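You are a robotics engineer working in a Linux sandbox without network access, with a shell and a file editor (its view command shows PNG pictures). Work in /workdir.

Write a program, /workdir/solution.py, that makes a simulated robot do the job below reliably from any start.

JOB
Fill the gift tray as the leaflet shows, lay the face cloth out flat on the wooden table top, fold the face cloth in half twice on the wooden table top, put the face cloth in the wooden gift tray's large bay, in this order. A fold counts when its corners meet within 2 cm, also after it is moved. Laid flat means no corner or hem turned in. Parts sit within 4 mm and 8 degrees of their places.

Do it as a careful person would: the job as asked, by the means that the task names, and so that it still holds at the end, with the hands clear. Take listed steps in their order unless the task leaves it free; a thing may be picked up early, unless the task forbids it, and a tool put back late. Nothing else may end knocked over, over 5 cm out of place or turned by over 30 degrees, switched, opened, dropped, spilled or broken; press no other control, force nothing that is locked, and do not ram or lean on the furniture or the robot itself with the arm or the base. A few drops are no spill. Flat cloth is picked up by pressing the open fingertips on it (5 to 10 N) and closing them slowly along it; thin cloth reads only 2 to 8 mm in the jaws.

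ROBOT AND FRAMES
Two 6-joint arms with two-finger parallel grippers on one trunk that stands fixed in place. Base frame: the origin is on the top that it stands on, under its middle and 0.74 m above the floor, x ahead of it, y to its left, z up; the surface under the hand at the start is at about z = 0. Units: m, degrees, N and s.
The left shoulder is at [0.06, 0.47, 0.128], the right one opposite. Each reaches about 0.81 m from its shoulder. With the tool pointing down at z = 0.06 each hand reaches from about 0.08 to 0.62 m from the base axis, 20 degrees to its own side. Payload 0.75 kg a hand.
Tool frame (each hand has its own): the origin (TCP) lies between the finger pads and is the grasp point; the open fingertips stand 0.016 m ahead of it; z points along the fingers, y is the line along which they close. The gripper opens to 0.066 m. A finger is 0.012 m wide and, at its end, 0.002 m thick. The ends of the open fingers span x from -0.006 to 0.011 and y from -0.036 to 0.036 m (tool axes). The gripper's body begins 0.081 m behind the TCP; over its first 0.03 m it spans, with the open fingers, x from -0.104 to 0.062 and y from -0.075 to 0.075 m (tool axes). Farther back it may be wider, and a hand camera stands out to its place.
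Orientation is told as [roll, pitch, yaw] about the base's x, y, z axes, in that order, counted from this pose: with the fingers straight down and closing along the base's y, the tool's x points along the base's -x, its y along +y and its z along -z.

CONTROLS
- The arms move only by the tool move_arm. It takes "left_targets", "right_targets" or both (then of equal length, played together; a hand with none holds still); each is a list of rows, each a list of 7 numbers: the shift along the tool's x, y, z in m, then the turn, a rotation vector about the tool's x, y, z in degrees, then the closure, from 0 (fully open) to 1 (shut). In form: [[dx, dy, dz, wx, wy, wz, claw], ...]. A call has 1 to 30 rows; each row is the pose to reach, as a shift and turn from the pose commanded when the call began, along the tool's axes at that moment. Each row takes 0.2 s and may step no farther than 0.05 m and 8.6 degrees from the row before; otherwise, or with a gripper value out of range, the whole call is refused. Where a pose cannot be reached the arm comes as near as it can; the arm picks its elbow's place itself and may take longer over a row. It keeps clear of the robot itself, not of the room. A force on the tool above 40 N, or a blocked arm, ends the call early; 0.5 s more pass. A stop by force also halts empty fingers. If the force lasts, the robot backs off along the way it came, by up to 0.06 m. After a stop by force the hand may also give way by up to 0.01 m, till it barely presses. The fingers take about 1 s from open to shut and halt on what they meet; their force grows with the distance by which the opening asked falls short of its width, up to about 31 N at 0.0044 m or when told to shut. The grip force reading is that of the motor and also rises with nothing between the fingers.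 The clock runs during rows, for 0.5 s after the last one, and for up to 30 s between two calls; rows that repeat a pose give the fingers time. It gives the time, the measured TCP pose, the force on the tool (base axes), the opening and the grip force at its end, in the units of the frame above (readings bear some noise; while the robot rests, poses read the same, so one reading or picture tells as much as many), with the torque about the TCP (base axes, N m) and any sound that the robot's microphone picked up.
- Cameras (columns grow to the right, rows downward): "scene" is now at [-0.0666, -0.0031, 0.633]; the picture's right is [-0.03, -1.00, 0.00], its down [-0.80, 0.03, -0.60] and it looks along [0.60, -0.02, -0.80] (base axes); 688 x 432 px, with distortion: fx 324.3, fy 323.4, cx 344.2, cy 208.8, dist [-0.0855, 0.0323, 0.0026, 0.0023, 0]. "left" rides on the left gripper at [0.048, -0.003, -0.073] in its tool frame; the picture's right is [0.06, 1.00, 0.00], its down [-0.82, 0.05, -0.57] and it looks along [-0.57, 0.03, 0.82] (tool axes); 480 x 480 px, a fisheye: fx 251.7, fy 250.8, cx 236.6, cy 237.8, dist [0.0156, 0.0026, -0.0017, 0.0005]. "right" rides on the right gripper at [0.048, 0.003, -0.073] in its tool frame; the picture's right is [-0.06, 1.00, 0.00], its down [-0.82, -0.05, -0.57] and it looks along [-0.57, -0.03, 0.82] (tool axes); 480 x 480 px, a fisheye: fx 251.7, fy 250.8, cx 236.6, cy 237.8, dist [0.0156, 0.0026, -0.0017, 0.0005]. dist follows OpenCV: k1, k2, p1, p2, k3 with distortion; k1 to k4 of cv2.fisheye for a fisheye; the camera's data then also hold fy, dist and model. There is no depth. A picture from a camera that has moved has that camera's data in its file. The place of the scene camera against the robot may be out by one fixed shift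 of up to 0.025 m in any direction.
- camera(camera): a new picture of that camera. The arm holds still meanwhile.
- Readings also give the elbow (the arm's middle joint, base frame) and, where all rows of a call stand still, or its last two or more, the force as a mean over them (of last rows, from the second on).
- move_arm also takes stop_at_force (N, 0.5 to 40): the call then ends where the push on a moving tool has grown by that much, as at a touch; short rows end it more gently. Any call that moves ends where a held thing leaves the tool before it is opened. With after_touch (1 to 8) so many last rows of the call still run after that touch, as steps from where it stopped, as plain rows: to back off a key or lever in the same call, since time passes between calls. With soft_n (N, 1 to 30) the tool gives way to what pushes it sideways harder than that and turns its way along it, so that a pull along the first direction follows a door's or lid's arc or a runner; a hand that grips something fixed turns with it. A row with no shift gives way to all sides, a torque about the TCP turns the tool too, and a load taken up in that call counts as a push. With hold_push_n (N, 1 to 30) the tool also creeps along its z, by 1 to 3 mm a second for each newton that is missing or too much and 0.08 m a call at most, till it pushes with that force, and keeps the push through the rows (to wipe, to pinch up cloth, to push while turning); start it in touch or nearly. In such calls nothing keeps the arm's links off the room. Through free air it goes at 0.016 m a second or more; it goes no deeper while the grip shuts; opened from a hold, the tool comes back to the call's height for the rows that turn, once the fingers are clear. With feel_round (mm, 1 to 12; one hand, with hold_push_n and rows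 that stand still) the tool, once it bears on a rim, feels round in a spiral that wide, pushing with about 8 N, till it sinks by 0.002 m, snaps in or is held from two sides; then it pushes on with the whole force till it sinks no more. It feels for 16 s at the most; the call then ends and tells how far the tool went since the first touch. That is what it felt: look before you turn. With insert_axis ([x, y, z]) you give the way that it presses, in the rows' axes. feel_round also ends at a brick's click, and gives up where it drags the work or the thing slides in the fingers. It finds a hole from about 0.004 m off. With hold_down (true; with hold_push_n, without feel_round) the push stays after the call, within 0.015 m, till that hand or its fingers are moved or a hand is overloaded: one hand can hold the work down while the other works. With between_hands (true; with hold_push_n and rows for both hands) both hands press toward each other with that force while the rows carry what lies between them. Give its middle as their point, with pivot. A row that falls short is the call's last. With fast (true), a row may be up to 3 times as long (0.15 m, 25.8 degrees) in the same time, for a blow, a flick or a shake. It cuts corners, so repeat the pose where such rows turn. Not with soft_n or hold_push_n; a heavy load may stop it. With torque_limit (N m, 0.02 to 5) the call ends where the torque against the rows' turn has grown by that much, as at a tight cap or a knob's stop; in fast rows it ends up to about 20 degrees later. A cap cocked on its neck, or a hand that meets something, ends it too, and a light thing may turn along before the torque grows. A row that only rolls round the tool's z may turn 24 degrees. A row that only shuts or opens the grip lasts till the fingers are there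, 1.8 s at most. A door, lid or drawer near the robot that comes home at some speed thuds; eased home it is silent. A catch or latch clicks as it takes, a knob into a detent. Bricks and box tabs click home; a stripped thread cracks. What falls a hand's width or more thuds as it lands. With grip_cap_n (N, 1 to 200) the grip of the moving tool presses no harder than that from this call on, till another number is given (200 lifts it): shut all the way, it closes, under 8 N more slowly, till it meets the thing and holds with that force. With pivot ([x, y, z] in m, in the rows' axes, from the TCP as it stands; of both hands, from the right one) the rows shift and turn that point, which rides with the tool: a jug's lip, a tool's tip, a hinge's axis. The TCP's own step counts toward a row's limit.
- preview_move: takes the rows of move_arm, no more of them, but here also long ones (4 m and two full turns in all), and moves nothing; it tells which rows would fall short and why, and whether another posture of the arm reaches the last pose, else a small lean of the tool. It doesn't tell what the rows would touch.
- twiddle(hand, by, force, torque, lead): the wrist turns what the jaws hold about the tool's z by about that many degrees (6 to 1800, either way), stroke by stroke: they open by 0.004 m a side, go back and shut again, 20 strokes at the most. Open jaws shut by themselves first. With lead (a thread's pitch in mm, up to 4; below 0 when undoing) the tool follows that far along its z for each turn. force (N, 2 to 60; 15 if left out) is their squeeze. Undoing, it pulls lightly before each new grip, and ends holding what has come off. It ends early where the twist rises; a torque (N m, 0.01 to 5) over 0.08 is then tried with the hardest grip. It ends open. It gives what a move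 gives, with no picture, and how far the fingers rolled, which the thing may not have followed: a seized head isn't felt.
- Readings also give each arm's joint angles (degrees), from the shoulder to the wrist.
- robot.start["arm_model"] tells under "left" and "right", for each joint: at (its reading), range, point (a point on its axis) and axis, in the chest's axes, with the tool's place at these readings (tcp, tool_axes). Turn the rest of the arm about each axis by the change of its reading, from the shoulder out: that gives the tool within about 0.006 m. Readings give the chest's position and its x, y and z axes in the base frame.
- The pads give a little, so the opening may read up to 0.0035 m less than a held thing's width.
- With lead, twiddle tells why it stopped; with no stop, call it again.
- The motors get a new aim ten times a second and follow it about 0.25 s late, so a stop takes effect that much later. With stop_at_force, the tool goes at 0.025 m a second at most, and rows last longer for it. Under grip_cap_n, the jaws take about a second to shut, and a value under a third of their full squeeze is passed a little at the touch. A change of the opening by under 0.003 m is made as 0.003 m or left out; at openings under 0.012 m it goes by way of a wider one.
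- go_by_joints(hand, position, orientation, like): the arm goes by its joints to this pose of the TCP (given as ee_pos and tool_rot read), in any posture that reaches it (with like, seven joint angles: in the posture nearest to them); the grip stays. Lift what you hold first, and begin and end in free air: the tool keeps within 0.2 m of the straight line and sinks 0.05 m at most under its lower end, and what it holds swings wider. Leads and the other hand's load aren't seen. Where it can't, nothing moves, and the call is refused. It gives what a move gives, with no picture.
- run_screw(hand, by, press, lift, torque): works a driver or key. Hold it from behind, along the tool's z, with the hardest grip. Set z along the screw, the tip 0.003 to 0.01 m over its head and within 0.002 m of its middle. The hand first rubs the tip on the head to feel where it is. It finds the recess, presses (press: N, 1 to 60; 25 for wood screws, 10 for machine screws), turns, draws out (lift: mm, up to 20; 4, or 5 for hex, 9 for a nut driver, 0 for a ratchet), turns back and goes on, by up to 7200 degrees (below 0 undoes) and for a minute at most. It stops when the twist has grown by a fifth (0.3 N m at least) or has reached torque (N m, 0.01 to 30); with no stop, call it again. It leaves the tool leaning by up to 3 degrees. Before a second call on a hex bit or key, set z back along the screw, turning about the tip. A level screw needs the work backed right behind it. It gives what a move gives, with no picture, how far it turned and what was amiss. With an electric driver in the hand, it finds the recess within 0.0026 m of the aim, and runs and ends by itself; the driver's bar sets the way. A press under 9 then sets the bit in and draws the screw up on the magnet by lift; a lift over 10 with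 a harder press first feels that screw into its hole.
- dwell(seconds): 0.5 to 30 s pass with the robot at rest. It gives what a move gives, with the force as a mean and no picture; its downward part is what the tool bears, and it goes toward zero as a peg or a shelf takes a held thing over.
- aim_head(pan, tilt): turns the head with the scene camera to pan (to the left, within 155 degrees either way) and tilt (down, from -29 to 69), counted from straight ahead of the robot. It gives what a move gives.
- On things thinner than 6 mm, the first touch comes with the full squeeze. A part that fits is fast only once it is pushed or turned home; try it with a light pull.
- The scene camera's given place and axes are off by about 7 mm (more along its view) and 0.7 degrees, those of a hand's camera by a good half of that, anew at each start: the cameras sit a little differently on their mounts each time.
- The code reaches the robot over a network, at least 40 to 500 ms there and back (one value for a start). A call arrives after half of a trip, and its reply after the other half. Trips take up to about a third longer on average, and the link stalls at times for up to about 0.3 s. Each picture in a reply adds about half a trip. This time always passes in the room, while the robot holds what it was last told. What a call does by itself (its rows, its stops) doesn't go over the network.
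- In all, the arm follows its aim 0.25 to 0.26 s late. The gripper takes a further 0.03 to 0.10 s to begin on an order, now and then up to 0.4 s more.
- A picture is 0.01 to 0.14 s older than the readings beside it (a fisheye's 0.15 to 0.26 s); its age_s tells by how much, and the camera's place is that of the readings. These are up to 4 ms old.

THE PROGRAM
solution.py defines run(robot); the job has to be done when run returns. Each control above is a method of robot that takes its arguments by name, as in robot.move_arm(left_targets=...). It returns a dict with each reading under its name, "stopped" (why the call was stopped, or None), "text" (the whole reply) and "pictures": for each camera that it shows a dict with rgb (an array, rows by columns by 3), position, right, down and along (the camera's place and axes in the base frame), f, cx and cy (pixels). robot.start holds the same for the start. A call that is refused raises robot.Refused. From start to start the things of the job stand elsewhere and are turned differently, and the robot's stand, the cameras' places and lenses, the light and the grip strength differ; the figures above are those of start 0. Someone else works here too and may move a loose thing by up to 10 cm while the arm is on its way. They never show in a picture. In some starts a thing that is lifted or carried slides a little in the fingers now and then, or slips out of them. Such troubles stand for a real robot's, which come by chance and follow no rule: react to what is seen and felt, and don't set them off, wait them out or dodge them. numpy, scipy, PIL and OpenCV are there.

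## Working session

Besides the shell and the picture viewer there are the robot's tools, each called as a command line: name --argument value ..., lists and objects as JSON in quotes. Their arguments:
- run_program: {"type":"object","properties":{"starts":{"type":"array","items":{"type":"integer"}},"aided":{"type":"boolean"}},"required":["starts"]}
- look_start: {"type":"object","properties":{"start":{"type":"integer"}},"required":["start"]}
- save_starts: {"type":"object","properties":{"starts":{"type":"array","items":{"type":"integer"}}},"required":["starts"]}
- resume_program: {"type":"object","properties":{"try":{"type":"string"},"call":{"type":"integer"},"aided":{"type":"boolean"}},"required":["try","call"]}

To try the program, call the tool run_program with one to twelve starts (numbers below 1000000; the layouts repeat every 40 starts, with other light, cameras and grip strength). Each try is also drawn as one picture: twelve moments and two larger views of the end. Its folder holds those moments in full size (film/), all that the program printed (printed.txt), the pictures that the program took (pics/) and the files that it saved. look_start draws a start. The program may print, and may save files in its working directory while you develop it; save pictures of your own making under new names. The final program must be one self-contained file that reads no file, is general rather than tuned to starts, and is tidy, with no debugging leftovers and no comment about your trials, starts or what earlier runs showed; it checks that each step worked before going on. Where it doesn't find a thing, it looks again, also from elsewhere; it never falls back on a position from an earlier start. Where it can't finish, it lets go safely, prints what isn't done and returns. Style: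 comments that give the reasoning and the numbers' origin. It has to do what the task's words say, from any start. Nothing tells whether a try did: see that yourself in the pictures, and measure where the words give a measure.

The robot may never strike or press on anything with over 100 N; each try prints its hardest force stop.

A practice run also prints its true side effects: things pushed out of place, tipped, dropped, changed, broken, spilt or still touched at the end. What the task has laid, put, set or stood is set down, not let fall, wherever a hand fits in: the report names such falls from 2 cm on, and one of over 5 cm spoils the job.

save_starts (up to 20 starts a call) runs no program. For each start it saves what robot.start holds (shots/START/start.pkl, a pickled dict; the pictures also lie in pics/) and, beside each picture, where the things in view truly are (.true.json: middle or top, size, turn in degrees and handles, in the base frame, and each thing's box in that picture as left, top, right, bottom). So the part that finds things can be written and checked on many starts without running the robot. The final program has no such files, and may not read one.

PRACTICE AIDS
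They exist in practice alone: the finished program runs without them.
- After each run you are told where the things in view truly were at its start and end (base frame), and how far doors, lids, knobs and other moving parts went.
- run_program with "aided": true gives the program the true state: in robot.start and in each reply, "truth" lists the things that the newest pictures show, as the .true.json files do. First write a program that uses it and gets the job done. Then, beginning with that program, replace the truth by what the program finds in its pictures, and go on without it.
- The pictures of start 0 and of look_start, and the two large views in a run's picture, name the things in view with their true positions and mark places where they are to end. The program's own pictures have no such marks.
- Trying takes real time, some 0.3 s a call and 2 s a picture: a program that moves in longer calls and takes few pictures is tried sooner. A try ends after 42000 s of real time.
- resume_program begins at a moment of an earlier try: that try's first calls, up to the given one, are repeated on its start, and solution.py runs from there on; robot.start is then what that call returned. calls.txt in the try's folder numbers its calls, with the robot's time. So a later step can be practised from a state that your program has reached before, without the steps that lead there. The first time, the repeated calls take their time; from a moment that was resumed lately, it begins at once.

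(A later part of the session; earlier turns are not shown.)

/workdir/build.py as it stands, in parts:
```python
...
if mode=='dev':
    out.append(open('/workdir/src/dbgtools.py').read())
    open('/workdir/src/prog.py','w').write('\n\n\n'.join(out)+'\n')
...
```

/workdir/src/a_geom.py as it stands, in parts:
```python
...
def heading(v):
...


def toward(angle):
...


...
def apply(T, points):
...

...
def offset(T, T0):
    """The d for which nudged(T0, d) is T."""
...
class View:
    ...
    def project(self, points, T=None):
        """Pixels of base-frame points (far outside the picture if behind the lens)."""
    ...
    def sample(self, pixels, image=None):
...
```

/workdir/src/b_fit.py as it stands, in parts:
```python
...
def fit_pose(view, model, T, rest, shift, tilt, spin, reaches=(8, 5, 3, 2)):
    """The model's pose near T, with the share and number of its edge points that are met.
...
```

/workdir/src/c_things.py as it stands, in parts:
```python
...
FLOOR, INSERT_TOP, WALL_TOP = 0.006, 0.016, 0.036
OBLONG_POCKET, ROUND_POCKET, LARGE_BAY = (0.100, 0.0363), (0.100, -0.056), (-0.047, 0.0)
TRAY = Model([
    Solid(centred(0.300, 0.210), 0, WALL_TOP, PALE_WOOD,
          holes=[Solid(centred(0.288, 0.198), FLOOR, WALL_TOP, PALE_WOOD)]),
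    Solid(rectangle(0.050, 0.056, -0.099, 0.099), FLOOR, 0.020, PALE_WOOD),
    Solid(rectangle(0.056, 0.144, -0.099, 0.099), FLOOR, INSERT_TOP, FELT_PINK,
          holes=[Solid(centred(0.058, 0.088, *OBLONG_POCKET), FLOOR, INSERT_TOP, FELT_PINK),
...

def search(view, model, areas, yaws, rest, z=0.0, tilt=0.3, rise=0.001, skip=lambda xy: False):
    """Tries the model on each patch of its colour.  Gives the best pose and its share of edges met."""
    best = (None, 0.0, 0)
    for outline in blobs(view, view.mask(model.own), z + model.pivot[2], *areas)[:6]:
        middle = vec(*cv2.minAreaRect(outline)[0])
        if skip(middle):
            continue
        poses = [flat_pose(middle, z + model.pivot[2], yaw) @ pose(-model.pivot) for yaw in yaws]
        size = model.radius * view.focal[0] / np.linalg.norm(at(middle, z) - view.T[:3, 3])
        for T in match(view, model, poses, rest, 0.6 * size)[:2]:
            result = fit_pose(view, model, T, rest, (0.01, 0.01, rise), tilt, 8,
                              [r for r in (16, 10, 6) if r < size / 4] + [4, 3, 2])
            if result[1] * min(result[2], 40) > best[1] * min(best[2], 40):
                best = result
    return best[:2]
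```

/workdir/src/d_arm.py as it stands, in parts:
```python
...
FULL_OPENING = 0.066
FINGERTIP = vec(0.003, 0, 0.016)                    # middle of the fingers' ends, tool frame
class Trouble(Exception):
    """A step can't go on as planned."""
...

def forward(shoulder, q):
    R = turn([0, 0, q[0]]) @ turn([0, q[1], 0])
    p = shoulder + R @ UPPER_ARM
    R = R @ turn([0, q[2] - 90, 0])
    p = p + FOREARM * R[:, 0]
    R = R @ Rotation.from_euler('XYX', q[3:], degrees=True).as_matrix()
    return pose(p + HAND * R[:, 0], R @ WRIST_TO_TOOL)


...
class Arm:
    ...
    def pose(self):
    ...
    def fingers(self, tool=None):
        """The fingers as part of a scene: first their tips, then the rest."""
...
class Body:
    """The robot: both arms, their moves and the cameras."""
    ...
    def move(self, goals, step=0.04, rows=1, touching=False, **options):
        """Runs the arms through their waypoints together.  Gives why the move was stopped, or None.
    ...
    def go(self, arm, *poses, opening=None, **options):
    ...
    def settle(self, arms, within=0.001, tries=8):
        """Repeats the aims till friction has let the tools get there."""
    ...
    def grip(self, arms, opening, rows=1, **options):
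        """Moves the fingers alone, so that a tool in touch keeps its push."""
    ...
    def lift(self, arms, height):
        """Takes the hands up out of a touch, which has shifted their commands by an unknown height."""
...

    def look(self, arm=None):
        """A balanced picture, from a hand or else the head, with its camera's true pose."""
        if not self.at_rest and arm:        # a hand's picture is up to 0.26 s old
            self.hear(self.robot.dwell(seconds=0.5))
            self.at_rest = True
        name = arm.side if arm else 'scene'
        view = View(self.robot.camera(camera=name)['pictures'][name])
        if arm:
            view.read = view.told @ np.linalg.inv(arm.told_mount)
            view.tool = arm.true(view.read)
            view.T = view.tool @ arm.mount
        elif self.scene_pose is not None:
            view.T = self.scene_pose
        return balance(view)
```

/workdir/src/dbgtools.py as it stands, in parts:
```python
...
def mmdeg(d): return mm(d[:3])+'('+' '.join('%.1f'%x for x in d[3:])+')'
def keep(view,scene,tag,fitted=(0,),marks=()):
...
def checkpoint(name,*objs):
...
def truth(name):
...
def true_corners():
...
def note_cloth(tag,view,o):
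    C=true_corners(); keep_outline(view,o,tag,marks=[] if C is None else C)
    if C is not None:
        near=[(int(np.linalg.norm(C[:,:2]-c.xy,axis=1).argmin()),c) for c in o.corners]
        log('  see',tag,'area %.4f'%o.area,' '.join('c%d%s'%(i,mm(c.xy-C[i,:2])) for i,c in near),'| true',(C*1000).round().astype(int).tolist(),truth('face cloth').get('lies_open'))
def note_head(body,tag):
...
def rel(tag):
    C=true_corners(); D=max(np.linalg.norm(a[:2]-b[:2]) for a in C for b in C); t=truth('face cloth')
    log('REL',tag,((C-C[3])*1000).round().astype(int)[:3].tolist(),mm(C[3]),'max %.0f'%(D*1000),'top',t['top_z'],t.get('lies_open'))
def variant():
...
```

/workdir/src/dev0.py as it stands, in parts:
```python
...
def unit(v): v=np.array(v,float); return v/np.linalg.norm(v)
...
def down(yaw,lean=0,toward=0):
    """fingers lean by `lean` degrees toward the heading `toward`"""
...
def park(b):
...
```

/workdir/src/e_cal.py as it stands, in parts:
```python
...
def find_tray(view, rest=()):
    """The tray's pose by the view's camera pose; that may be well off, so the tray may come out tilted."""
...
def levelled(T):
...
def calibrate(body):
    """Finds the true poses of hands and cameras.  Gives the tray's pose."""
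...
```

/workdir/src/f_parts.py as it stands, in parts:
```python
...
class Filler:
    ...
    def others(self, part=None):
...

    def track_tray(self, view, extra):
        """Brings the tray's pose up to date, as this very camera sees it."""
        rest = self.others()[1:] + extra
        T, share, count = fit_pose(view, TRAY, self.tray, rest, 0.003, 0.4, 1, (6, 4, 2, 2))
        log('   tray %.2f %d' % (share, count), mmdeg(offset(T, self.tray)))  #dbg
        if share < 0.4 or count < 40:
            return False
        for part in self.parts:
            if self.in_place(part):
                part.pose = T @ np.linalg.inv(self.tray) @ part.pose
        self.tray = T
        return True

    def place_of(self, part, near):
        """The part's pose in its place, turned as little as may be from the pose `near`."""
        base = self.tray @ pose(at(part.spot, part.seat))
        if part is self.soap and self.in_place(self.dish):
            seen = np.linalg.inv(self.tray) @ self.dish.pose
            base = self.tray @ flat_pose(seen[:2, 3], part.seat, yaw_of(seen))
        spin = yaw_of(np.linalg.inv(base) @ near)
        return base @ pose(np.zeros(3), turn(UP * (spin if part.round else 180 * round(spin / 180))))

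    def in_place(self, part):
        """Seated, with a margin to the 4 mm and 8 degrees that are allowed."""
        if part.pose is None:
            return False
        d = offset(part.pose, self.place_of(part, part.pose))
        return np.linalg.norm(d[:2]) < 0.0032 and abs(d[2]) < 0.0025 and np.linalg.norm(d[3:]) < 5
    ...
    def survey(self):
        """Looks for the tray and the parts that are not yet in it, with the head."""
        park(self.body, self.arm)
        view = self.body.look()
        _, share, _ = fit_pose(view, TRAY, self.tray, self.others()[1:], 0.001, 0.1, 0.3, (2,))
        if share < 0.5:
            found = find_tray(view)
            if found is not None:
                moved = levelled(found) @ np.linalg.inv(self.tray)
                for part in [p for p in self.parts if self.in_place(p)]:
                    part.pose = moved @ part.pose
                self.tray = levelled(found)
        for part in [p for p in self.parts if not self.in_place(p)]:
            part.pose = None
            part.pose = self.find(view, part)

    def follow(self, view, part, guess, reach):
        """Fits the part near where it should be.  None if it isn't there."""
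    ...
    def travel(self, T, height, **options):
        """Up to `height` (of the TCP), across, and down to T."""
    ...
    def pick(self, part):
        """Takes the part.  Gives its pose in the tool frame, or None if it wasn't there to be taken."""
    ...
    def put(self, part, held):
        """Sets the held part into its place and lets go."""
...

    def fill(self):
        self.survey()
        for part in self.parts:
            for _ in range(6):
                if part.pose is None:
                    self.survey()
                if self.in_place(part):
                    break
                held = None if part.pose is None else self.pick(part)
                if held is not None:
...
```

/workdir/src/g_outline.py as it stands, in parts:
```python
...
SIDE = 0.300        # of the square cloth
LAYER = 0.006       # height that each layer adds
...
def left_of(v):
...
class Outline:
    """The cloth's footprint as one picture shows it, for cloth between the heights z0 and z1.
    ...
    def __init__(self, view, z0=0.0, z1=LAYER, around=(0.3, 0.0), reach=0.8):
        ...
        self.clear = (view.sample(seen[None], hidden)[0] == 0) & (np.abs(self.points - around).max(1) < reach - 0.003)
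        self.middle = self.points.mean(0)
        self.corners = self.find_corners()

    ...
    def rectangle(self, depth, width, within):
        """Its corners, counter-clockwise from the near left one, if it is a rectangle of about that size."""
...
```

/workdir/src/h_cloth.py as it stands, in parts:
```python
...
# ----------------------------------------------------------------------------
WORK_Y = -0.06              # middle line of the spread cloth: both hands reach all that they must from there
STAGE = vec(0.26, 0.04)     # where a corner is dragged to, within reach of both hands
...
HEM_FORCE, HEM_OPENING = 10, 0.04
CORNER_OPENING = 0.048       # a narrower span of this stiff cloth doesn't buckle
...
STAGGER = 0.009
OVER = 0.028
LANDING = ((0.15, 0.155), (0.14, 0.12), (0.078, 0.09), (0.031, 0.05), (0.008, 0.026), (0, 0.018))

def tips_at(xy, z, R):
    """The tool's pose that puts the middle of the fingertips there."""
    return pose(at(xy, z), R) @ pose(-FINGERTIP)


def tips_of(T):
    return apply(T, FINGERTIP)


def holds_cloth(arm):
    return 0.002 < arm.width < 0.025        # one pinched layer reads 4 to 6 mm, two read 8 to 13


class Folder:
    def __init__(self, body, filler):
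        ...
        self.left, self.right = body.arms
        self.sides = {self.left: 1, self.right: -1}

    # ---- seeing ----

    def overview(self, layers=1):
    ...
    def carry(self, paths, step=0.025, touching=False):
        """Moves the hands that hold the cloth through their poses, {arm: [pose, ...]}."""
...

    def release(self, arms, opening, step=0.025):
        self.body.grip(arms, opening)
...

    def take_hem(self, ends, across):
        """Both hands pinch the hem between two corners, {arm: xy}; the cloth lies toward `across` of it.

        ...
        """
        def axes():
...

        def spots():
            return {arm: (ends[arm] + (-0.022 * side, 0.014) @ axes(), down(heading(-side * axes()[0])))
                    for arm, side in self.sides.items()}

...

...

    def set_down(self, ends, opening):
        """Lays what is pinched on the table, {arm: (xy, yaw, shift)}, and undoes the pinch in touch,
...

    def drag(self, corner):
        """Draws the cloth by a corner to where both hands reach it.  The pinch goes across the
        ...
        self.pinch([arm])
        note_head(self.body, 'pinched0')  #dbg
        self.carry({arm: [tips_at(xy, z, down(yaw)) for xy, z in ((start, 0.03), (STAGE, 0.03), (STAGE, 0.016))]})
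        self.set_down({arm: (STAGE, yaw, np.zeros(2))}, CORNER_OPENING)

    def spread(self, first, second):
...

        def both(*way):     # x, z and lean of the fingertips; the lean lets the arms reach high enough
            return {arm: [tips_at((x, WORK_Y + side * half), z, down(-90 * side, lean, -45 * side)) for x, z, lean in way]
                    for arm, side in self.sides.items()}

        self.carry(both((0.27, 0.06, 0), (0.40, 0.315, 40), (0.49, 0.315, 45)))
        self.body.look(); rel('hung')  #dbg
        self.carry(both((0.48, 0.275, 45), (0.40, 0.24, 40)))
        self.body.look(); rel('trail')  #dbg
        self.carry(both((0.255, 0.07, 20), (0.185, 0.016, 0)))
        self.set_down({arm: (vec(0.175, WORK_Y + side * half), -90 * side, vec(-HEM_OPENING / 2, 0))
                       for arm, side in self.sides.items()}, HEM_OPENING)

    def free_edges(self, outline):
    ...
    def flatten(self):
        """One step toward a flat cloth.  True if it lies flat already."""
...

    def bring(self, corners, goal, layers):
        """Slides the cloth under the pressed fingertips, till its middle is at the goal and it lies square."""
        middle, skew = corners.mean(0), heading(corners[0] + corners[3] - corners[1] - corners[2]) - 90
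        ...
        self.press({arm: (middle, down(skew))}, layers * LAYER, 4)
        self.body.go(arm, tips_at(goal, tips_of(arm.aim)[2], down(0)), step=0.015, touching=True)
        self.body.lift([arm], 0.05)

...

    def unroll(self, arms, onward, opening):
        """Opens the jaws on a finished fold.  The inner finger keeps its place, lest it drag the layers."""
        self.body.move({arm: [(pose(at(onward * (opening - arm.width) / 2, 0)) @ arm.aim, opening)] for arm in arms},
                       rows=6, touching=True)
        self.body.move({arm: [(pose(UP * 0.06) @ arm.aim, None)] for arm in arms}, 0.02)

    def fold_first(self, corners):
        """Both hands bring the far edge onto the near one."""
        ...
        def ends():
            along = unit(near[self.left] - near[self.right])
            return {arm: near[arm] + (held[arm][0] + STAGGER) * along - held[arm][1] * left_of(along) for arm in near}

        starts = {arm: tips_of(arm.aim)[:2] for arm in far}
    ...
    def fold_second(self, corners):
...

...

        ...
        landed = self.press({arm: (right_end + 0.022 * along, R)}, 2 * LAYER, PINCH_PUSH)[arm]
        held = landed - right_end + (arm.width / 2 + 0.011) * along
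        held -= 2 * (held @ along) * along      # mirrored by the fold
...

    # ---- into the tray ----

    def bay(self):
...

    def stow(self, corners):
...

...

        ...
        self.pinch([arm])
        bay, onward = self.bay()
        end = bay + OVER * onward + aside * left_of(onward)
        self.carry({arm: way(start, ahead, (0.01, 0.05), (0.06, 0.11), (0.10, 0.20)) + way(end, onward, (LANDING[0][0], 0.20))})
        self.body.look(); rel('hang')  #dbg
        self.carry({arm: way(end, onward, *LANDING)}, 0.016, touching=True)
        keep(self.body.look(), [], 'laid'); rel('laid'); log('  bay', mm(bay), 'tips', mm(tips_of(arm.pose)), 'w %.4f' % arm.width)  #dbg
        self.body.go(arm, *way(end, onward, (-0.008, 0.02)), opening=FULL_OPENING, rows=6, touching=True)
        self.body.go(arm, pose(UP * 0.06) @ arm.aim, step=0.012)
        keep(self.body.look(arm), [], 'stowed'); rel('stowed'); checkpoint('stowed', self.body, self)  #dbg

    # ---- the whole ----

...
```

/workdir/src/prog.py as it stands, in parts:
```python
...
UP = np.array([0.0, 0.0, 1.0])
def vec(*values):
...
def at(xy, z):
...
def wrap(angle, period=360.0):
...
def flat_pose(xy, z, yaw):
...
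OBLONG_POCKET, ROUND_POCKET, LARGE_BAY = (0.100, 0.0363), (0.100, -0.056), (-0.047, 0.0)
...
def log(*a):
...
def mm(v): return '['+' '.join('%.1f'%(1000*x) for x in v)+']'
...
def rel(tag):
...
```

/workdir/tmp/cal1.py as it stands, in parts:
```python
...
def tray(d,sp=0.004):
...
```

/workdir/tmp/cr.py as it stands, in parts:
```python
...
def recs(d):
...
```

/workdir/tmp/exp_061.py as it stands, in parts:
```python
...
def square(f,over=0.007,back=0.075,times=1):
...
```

View /workdir/tmp/m.png

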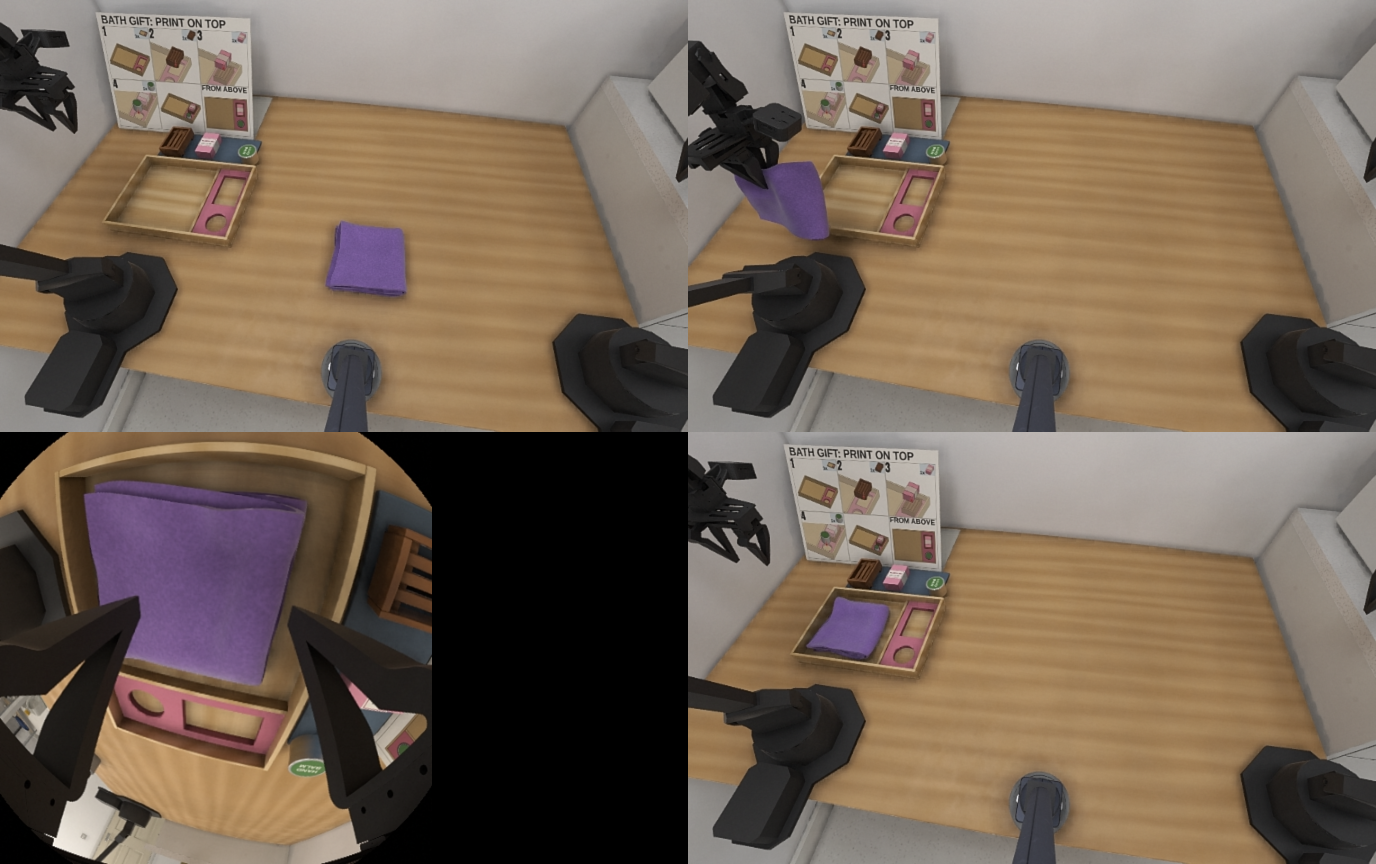

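```bash
cd /workdir && cp -r src tmp/src_065 && python3 - <<'E'
def sub(s,a,b,n=1):
    assert s.count(a)>=1,(a,); assert n==0 or s.count(a)==n,(a,s.count(a)); return s.replace(a,b)
# ---- arm
p='src/d_arm.py'; s=open(p).read()
s=sub(s,'''def forward(shoulder, q):''','''def tips_at(xy, z, R):
    """The tool's pose that puts the middle of the fingertips there."""
    return pose(at(xy, z), R) @ pose(-FINGERTIP)


def tips_of(T):
    return apply(T, FINGERTIP)


def forward(shoulder, q):''')
s=sub(s,'''    def look(self, arm=None):''','''    def set_free(self):
        """After any trouble: sets down whatever the hands still hold, right below, and takes them clear."""
        shut = [arm for arm in self.arms if arm.claw > 0.99]
        holding = [arm for arm in shut if arm.width > 0.002]
        for _ in range(3 if holding else 0):    # the joints' friction can pass for a touch, but not thrice
            if not self.move({arm: [(pose(UP * min(0, 0.016 - tips_of(arm.pose)[2])) @ arm.pose, None)]
                              for arm in holding}, 0.005, touching=True, stop_at_force=6):
                break
        if shut:
            self.grip(shut, min(max(arm.width for arm in shut) + 0.03, FULL_OPENING))
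        self.lift([arm for arm in self.arms if tips_of(arm.pose)[2] < 0.07], 0.06)

    def look(self, arm=None):''')
open(p,'w').write(s)
# ---- parts
p='src/f_parts.py'; s=open(p).read()
s=sub(s,'''    def track_tray(self, view, extra):''','''    def move_tray(self, T):
        for part in [p for p in self.parts if self.in_place(p)]:
            part.pose = T @ np.linalg.inv(self.tray) @ part.pose
        self.tray = T

    def track_tray(self, view, extra):''')
s=sub(s,'''        if share < 0.4 or count < 40:
            return False
        for part in self.parts:
            if self.in_place(part):
                part.pose = T @ np.linalg.inv(self.tray) @ part.pose
        self.tray = T
        return True
''','''        if share < 0.4 or count < 40:
            self.seek_tray(view, extra) or self.seek_tray(self.body.look())
            return False
        self.move_tray(T)
        return True

    def seek_tray(self, view, extra=()):
        """Finds the tray where it was or, if someone has moved it, anywhere in the picture."""
        def on_table(T, rest):
            return fit_pose(view, TRAY, levelled(T), rest, (0.005, 0.005, 0.0005), 0.1, 1, (6, 4, 2, 2))

        T, share, _ = on_table(self.tray, self.others()[1:] + list(extra))
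        log('   seek tray %.2f' % share, mmdeg(offset(T, self.tray)))  #dbg
        if share < 0.4:
            T = find_tray(view, extra)
            if T is None:
                return False
            T = on_table(T, list(extra))[0]
            log('NOTE tray moved', mmdeg(offset(T, self.tray)))  #dbg
        self.move_tray(T)
        return True
''')
a=s.index("        _, share, _ = fit_pose(view, TRAY, self.tray, self.others()[1:], 0.001"); b=s.index("        for part in [p for p in self.parts if not self.in_place(p)]:\n            part.pose = None")
s=s[:a]+"        self.seek_tray(view)\n"+s[b:]
a=s.index("    def fill(self):")
s=s[:a]+'''    def inspect(self):
        """A look from the hand into the tray, which brings its parts' poses up to date.  Gives that view."""
        x, y = self.tray[:2, 3]
        self.travel(pose((x - 0.02, y, 0.19), down(0)), 0.19)
        view = self.body.look(self.arm)
        if not any(self.track_tray(view, self.arm.fingers(view.tool)) for _ in range(2)):
            raise Trouble('the gift tray was not found')
        for part in [p for p in self.parts if p.pose is not None]:
            part.pose = self.follow(view, part, part.pose, 10)
            log('INSPECT', part.name, None if part.pose is None else mmdeg(offset(part.pose, self.place_of(part, part.pose))))  #dbg
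        return view

    def fill(self):
        for part in self.parts:
            for _ in range(6):
                if self.in_place(part):
                    break
                try:
                    if part.pose is None:
                        self.survey()
                    held = None if part.pose is None or self.in_place(part) else self.pick(part)
                    if held is not None:
                        self.put(part, held)
                        log('RESULT', part.name, None if part.pose is None else mmdeg(offset(part.pose, self.place_of(part, part.pose))))  #dbg
                except Trouble as trouble:
                    print('Trying again, since', trouble)
                    log('TROUBLE', trouble)  #dbg
                    self.body.set_free()
                    part.pose = None
            if not self.in_place(part):
                raise Trouble('the %s is not in its place' % part.name)
'''
open(p,'w').write(s)
# ---- outline
p='src/g_outline.py'; s=open(p).read()
s=sub(s,'''        self.middle = self.points.mean(0)
''','''        self.view, self.top, self.middle = view, z1, self.points.mean(0)
''')
s+='''
    def is_rolled(self, corners):
        """Whether a hem lies rolled back on top of the folded cloth, whose corners are given.

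        A roll's flank changes the brightness by a sixth or more within 6 mm, smooth cloth by a twenty-fifth.
        """
        u, v = np.meshgrid(np.linspace(0.2, 0.8, 90), np.linspace(0.1, 0.7, 90))
        grid = corners[0] + u[..., None] * (corners[1] - corners[0]) + v[..., None] * (corners[3] - corners[0])
        light = np.log(self.view.sample(self.view.project(np.dstack([grid, np.full(u.shape, self.top)]))).sum(-1) + 1)
        light = cv2.GaussianBlur(light, (0, 0), 1.5, sigmaY=4)
        log('  rolled %.2f' % np.median(np.abs(light[:, 6:] - light[:, :-6]).max(1)))  #dbg
        return np.median(np.abs(light[:, 6:] - light[:, :-6]).max(1)) > 0.09
'''
open(p,'w').write(s)
# ---- cloth
p='src/h_cloth.py'; s=open(p).read()
a=s.index("def tips_at("); b=s.index("def holds_cloth")
s=s[:a]+'''def facing(yaw):
    """Tool axes for hands that face each other on one hem.  They lean apart, or their bodies would touch."""
    return down(yaw, 12, yaw)


'''+s[b:]
s=sub(s,"down(heading(-side * axes()[0])))","facing(heading(-side * axes()[0])))")
a=s.index("    def release(self"); b=s.index("    def take_hem")
s=s[:a]+s[b:]
a=s.index("    def set_down("); b=s.index("    def drag(")
s=s[:a]+'''    def set_down(self, ends, opening, shift=(0, 0)):
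        """Lays what is pinched on the table, {arm: xy}, and undoes the pinch in touch, which irons
        its crease out.  The hands may shift meanwhile, so that a hem's inner finger stays at rest."""
        poses = {arm: tips_at(xy, 0.003, arm.aim[:3, :3]) for arm, xy in ends.items()}
        self.carry({arm: [T] for arm, T in poses.items()}, 0.008, touching=True)
        self.body.move({arm: [(pose(at(shift, 0)) @ T, opening)] for arm, T in poses.items()}, rows=6, touching=True)
        self.body.lift(ends, 0.04)

'''+s[b:]
s=sub(s,"self.set_down({arm: (STAGE, yaw, np.zeros(2))}, CORNER_OPENING)","self.set_down({arm: STAGE}, CORNER_OPENING)")
s=sub(s,'''            return {arm: [tips_at((x, WORK_Y + side * half), z, down(-90 * side, lean, -45 * side)) for x, z, lean in way]
                    for arm, side in self.sides.items()}
''','''            return {arm: [tips_at((x, WORK_Y + side * half), z,
                                  down(-90 * side, lean, -45 * side) if lean else facing(-90 * side))
                          for x, z, lean in way] for arm, side in self.sides.items()}
''')
s=sub(s,'''        self.set_down({arm: (vec(0.175, WORK_Y + side * half), -90 * side, vec(-HEM_OPENING / 2, 0))
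                       for arm, side in self.sides.items()}, HEM_OPENING)
''','''        self.set_down({arm: (0.175, WORK_Y + side * half) for arm, side in self.sides.items()},
                      HEM_OPENING, (-HEM_OPENING / 2, 0))
''')
s=sub(s,"        self.body.look(); rel('hung')  #dbg\n","")
s=sub(s,"        self.body.look(); rel('trail')  #dbg\n","")
s=sub(s,"        note_head(self.body, 'pinched0')  #dbg\n","")
s=sub(s,'''    def unroll(self, arms, onward, opening):
        """Opens the jaws on a finished fold.  The inner finger keeps its place, lest it drag the layers."""
        self.body.move({arm: [(pose(at(onward * (opening - arm.width) / 2, 0)) @ arm.aim, opening)] for arm in arms},
                       rows=6, touching=True)
''','''    def unroll(self, arms, onward, opening):
        """Opens the jaws on a finished fold.  The inner finger keeps its place, lest it drag the layers."""
        self.body.move({arm: [(pose(at(onward * (opening - arm.width) / 2, 0)) @ arm.aim, opening)] for arm in arms},
                       rows=6, touching=True)
        if len(arms) == 1 and variant() % 2:  #dbg
            log('NOTE presweep'); self.body.go(arms[0], *[pose(at(onward * d, z)) @ arms[0].aim for d, z in ((0, 0.012), (0.025, 0.014))], step=0.01)  #dbg
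''')
s=sub(s,'''    # ---- into the tray ----
''','''    def sweep(self, corners, floor=0.0):
        """Strokes a rolled-back hem to the left with the shut fingers, just above the flat layers."""
        along = unit(corners[0] - corners[1])
        ahead = -left_of(along)
        way = [tips_at(corners[0] + 0.04 * ahead - short * along, floor + z, down(heading(ahead)))
               for short, z in ((0.11, 0.09), (0.11, 0.033), (0.005, 0.033), (0.005, 0.09))]
        self.body.go(self.left, *way[:2], opening=0.004, step=0.03)
        self.body.settle([self.left], 0.002, 3)
        self.body.go(self.left, *way[2:], step=0.012, touching=True)

    # ---- into the tray ----
''')
s=sub(s,'''        bay, onward = self.bay()
        end = bay + OVER * onward + aside * left_of(onward)
        self.carry({arm: way(start, ahead, (0.01, 0.05), (0.06, 0.11), (0.10, 0.20)) + way(end, onward, (LANDING[0][0], 0.20))})
        self.body.look(); rel('hang')  #dbg
''','''        self.carry({arm: way(start, ahead, (0.01, 0.05), (0.06, 0.11), (0.10, 0.20))})
        for _ in range(2):      # the second look shows whether the tray has been moved meanwhile
            self.filler.seek_tray(self.body.look())
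            bay, onward = self.bay()
            end = bay + OVER * onward + aside * left_of(onward)
            self.carry({arm: way(end, onward, (LANDING[0][0], 0.20))})
        rel('hang')  #dbg
''')
s=sub(s,"        keep(self.body.look(), [], 'laid'); rel('laid'); log(","        log(")
s=sub(s,"        keep(self.body.look(arm), [], 'stowed'); rel('stowed'); checkpoint('stowed', self.body, self)  #dbg\n","")
s=sub(s,"OVER = 0.028","OVER = 0.036")
a=s.index("    # ---- the whole ----")
s=s[:a]+'''    def in_bay(self, points, margin):
        """Which of the points lie within the large bay, widened by the margin."""
        local = apply(np.linalg.inv(levelled(self.filler.tray)), np.insert(points, 2, 0, -1))[..., :2]
        return (np.abs(local - LARGE_BAY) < vec(*BAY_SIZE) / 2 + margin).all(-1)

    def tidy(self):
        """One step toward a cloth that lies smooth and wholly inside the bay.  True if it does already."""
        outline = Outline(self.filler.inspect(), FLOOR + 3 * LAYER, FLOOR + 4 * LAYER)
        note_cloth('bay', outline.view, outline); rel('stowed'); checkpoint('stowed', self.body, self)  #dbg
        corners = outline.rectangle(SIDE / 2, SIDE / 2, 0.035)
        if corners is None:
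            raise Trouble('the face cloth has come unfolded in the tray')
        if outline.is_rolled(corners):
            log('NOTE sweep in bay')  #dbg
            self.sweep(corners, FLOOR)
        elif not self.in_bay(outline.points, 0.004).all():
            log('NOTE bring in bay')  #dbg
            self.bring(corners, *self.bay(), 5)
        else:
            return True
        return False

    # ---- the whole ----

    def advance(self):
        """Looks at the cloth and takes the next step that it needs."""
        # Each step, with the cloth's size and layers before it and where its middle should be.
        steps = {FLAT: (self.fold_first, (SIDE, SIDE), 1, (0.295, WORK_Y)),
                 HALVED: (self.fold_second, (SIDE / 2, SIDE), 2, (0.23, WORK_Y)),
                 QUARTERED: (self.stow, (SIDE / 2, SIDE / 2), 4, (0.235, 0.0))}
        if self.stage not in steps:
            self.stage += self.flatten() if self.stage == LOOSE else self.tidy()
            return
        step, size, layers, place = steps[self.stage]
        outline = self.overview(layers)
        corners = outline.rectangle(*size, 0.025)
        rel('step%d' % (self.stage - 1)); checkpoint('step%d' % (self.stage - 1), self.body, self, corners)  #dbg
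        if self.stage == QUARTERED and self.in_bay(outline.middle, 0):
            self.stage = STOWED
        elif corners is None:
            self.stage = LOOSE
        elif self.stage == QUARTERED and outline.is_rolled(corners):
            log('NOTE sweep')  #dbg
            self.sweep(corners)
        elif np.linalg.norm(corners.mean(0) - place) > 0.03 or abs(heading(corners[0] - corners[1]) - 90) > 10:
            log('NOTE bring', mm(corners.mean(0) - place))  #dbg
            self.bring(corners, place, toward(0), layers)
        else:
            step(corners)
            self.stage += 1

    def fold_and_stow(self):
        for _ in range(24):     # without any trouble it takes seven steps
            try:
                self.advance()
            except Trouble as trouble:
                print('Trying again, since', trouble)
                log('TROUBLE', trouble)  #dbg
                self.body.set_free()
            if self.stage == FINISHED:
                return
        raise Trouble('the face cloth is not ' + ('laid out flat', 'folded', 'folded twice', 'in the bay',
                                                 'lying neatly in the bay')[self.stage])
'''
s=sub(s,'''    def bring(self, corners, goal, layers):
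        """Slides the cloth under the pressed fingertips, till its middle is at the goal and it lies square."""''','''    def bring(self, corners, goal, ahead, layers):
        """Slides the cloth under the pressed fingertips, till its middle is at the goal and it faces ahead."""''')
s=sub(s,"tips_of(arm.aim)[2], down(0)), step=0.015","tips_of(arm.aim)[2], down(heading(ahead))), step=0.015")
s=sub(s,"        self.sides = {self.left: 1, self.right: -1}\n","        self.sides = {self.left: 1, self.right: -1}\n        self.stage = LOOSE\n")
s=sub(s,"WORK_Y = -0.06 ","LOOSE, FLAT, HALVED, QUARTERED, STOWED, FINISHED = range(6)\nWORK_Y = -0.06 ")
# tuning
s=sub(s,'''            return {arm: near[arm] + (held[arm][0] + STAGGER) * along - held[arm][1] * left_of(along) for arm in near}
''','''            return {arm: near[arm] + (held[arm][0] + STAGGER) * along - (held[arm][1] - 0.0025 * side) * left_of(along)
                    for arm, side in self.sides.items()}
''')
s=sub(s,"held = landed - right_end + (arm.width / 2 + 0.011) * along","held = landed - right_end + (arm.width / 2 + 0.012) * along - 0.003 * ahead")
open(p,'w').write(s)
p='src/c_things.py'; s=open(p).read()
s=sub(s,"(-0.047, 0.0)\n","(-0.047, 0.0)\nBAY_SIZE = 0.194, 0.198\n")
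s=sub(s,", skip=lambda xy: False):","):"); s=sub(s,"        if skip(middle):\n            continue\n","")
open(p,'w').write(s)
open('src/i_run.py','w').write('''from h_cloth import *
# ----------------------------------------------------------------------------
# The job
# ----------------------------------------------------------------------------
def run(robot):
    body = Body(robot)
    to_do = ['fill the gift tray', 'spread the face cloth, fold it twice and put it in the large bay']
    try:
        filler = Filler(body, calibrate(body))
        checkpoint('cal', body, filler.tray)  #dbg
        filler.fill()
        checkpoint('filled', body, filler)  #dbg
        to_do = to_do[1:]
        Folder(body, filler).fold_and_stow()
        to_do = ['put a part back that has left its place in the gift tray']
        filler.fill()       # moves nothing if the last look into the tray has found all in place
        print('The gift tray is filled, with the folded face cloth in its large bay.')
    except (Trouble, robot.Refused) as trouble:
        print('Not done: %s.  Reason: %s.' % ('; '.join(to_do), trouble))
        log('GAVE UP', trouble)  #dbg
    try:
        body.set_free()
        park(body, *body.arms)
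    except (Trouble, robot.Refused) as trouble:
        print('The hands could not be taken clear: %s.' % trouble)
    body.look(); rel('end'); final_parts()  #dbg
''')
E
python3 - <<'E'
import sys; sys.path.insert(0,'/workdir/tmp')
from cr import *
R=recs('/workdir/runs/065_start10')
for t in R[-1][2]['truth']: print({k:v for k,v in t.items() if k not in('box',)})
print([k for k in R[-1][2]])
E
```

```text
{'name': 'wooden gift tray', 'centre': [0.316, 0.44, 0.018], 'size': [0.3, 0.21, 0.036], 'yaw': -90.0, 'tilt': 0, 'foot_top_z': [0.0, 0.036]}
{'name': 'slatted soap dish', 'centre': [0.486, 0.535, 0.024], 'size': [0.056, 0.086, 0.032], 'yaw': -90.0, 'tilt': 0, 'foot_top_z': [0.008, 0.04]}
{'name': 'blossom bath soap', 'centre': [0.486, 0.445, 0.021], 'size': [0.043, 0.071, 0.026], 'yaw': -90.0, 'tilt': 0, 'foot_top_z': [0.008, 0.034]}
{'name': 'hand balm tin', 'centre': [0.461, 0.324, 0.025], 'size': [0.047, 0.047, 0.034], 'yaw': 180.0, 'tilt': 0, 'foot_top_z': [0.008, 0.042]}
{'name': 'face cloth', 'centre': [0.31, 0.493, 0.019], 'corners': [[0.243, 0.573, 0.022], [0.239, 0.419, 0.023], [0.383, 0.427, 0.019], [0.387, 0.563, 0.01]], 'top_z': 0.044, 'own_corners': [[0.24, 0.566, 0.031], [0.243, 0.573, 0.022], [0.247, 0.572, 0.015], [0.241, 0.562, 0.009]], 'lies_open': 0.26}
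{'name': 'wooden table top', 'top': [0.346, 0.12, 0.0], 'size': [1.32, 0.78], 'yaw': -90.0}
{'name': "wooden gift tray's large bay", 'top': [0.316, 0.487, 0.006], 'size': [0.192, 0.196], 'yaw': -90.0}
{'name': 'microwave door', 'centre': [0.346, -0.804, 0.311], 'handles': [[0.294, -0.949, 0.311]], 'moves': 'turns', 'axis': [0.0, 0.0, -1.0], 'pivot': [0.332, -0.632, 0.305], 'now': 0.0, 'shut_open': [0.0, 100.0]}
{'name': 'gift board', 'centre': [0.486, 0.45, 0.004], 'size': [0.27, 0.1, 0.008], 'yaw': -90.0, 'tilt': 0, 'foot_top_z': [0.0, 0.008]}
{'name': 'bath gift leaflet', 'centre': [0.636, 0.55, 0.133], 'size': [0.42, 0.193, 0.265], 'yaw': -90.0, 'tilt': 0, 'foot_top_z': [0.0, 0.265]}
{'name': 'top left sink unit drawer', 'centre': [0.375, -0.891, 0.047], 'handles': [[0.13, -0.891, 0.065]], 'moves': 'slides', 'axis': [-1.0, 0.0, 0.0], 'now': 0.0, 'shut_open': [0.0, 0.475]}
['stopped', 'text', 'taken', 'truth', 'pictures']
```

```bash
cd /workdir && cat >> src/dbgtools.py <<'E'
def final_parts():
    t=truth('wooden gift tray')
    if t is None: return
    T=flat_pose(t['centre'],0,t['yaw']); o=''
    for n,s in (('slatted soap dish',OBLONG_POCKET),('blossom bath soap',OBLONG_POCKET),('hand balm tin',ROUND_POCKET)):
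        p=truth(n); d=apply(np.linalg.inv(T),np.array(p['centre']))-at(s,0); o+=' %s %s y%.0f t%.0f'%(n.split()[-1],mm(d).replace('.0',''),wrap(p['yaw']-t['yaw'],180),p['tilt'])
    log('PARTS',o)
E
python3 - <<'E'
p='/workdir/src/dbgtools.py'; s=open(p).read()
s=s.replace("    C=true_corners(); D=max(np.linalg.norm(a[:2]-b[:2]) for a in C for b in C); t=truth('face cloth')\n    log('REL'","    C=true_corners()\n    if C is None: return\n    D=max(np.linalg.norm(a[:2]-b[:2]) for a in C for b in C); t=truth('face cloth')\n    log('REL'")
open(p,'w').write(s)
p='/workdir/src/h_cloth.py'; s=open(p).read()
s=s.replace("        self.stage = LOOSE\n\n    # ---- seeing","        self.stage, self.sweeps = LOOSE, 0\n\n    # ---- seeing")
s=s.replace("        if outline.is_rolled(corners):","        if self.needs_sweep(outline, corners):").replace("and outline.is_rolled(corners):","and self.needs_sweep(outline, corners):")
s=s.replace('''    def sweep(self, corners, floor=0.0):''','''    def needs_sweep(self, outline, corners):
        return self.sweeps < 3 and outline.is_rolled(corners)       # what three sweeps don't shift is a shadow

    def sweep(self, corners, floor=0.0):''')
s=s.replace("        self.body.go(self.left, *way[2:], step=0.012, touching=True)\n","        self.body.go(self.left, *way[2:], step=0.012, touching=True)\n        self.sweeps += 1\n")
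open(p,'w').write(s)
E
python3 build.py dev && python3 -m pyflakes src/prog.py 2>/dev/null | head; python3 -c "
import sys; sys.path.insert(0,'src'); import prog"; cat solution.py
```

```text
import sys; sys.path.insert(0,'/workdir/src'); sys.dont_write_bytecode=True
from prog import *
import prog
def run(robot):
    prog.run(Spy(robot))
```

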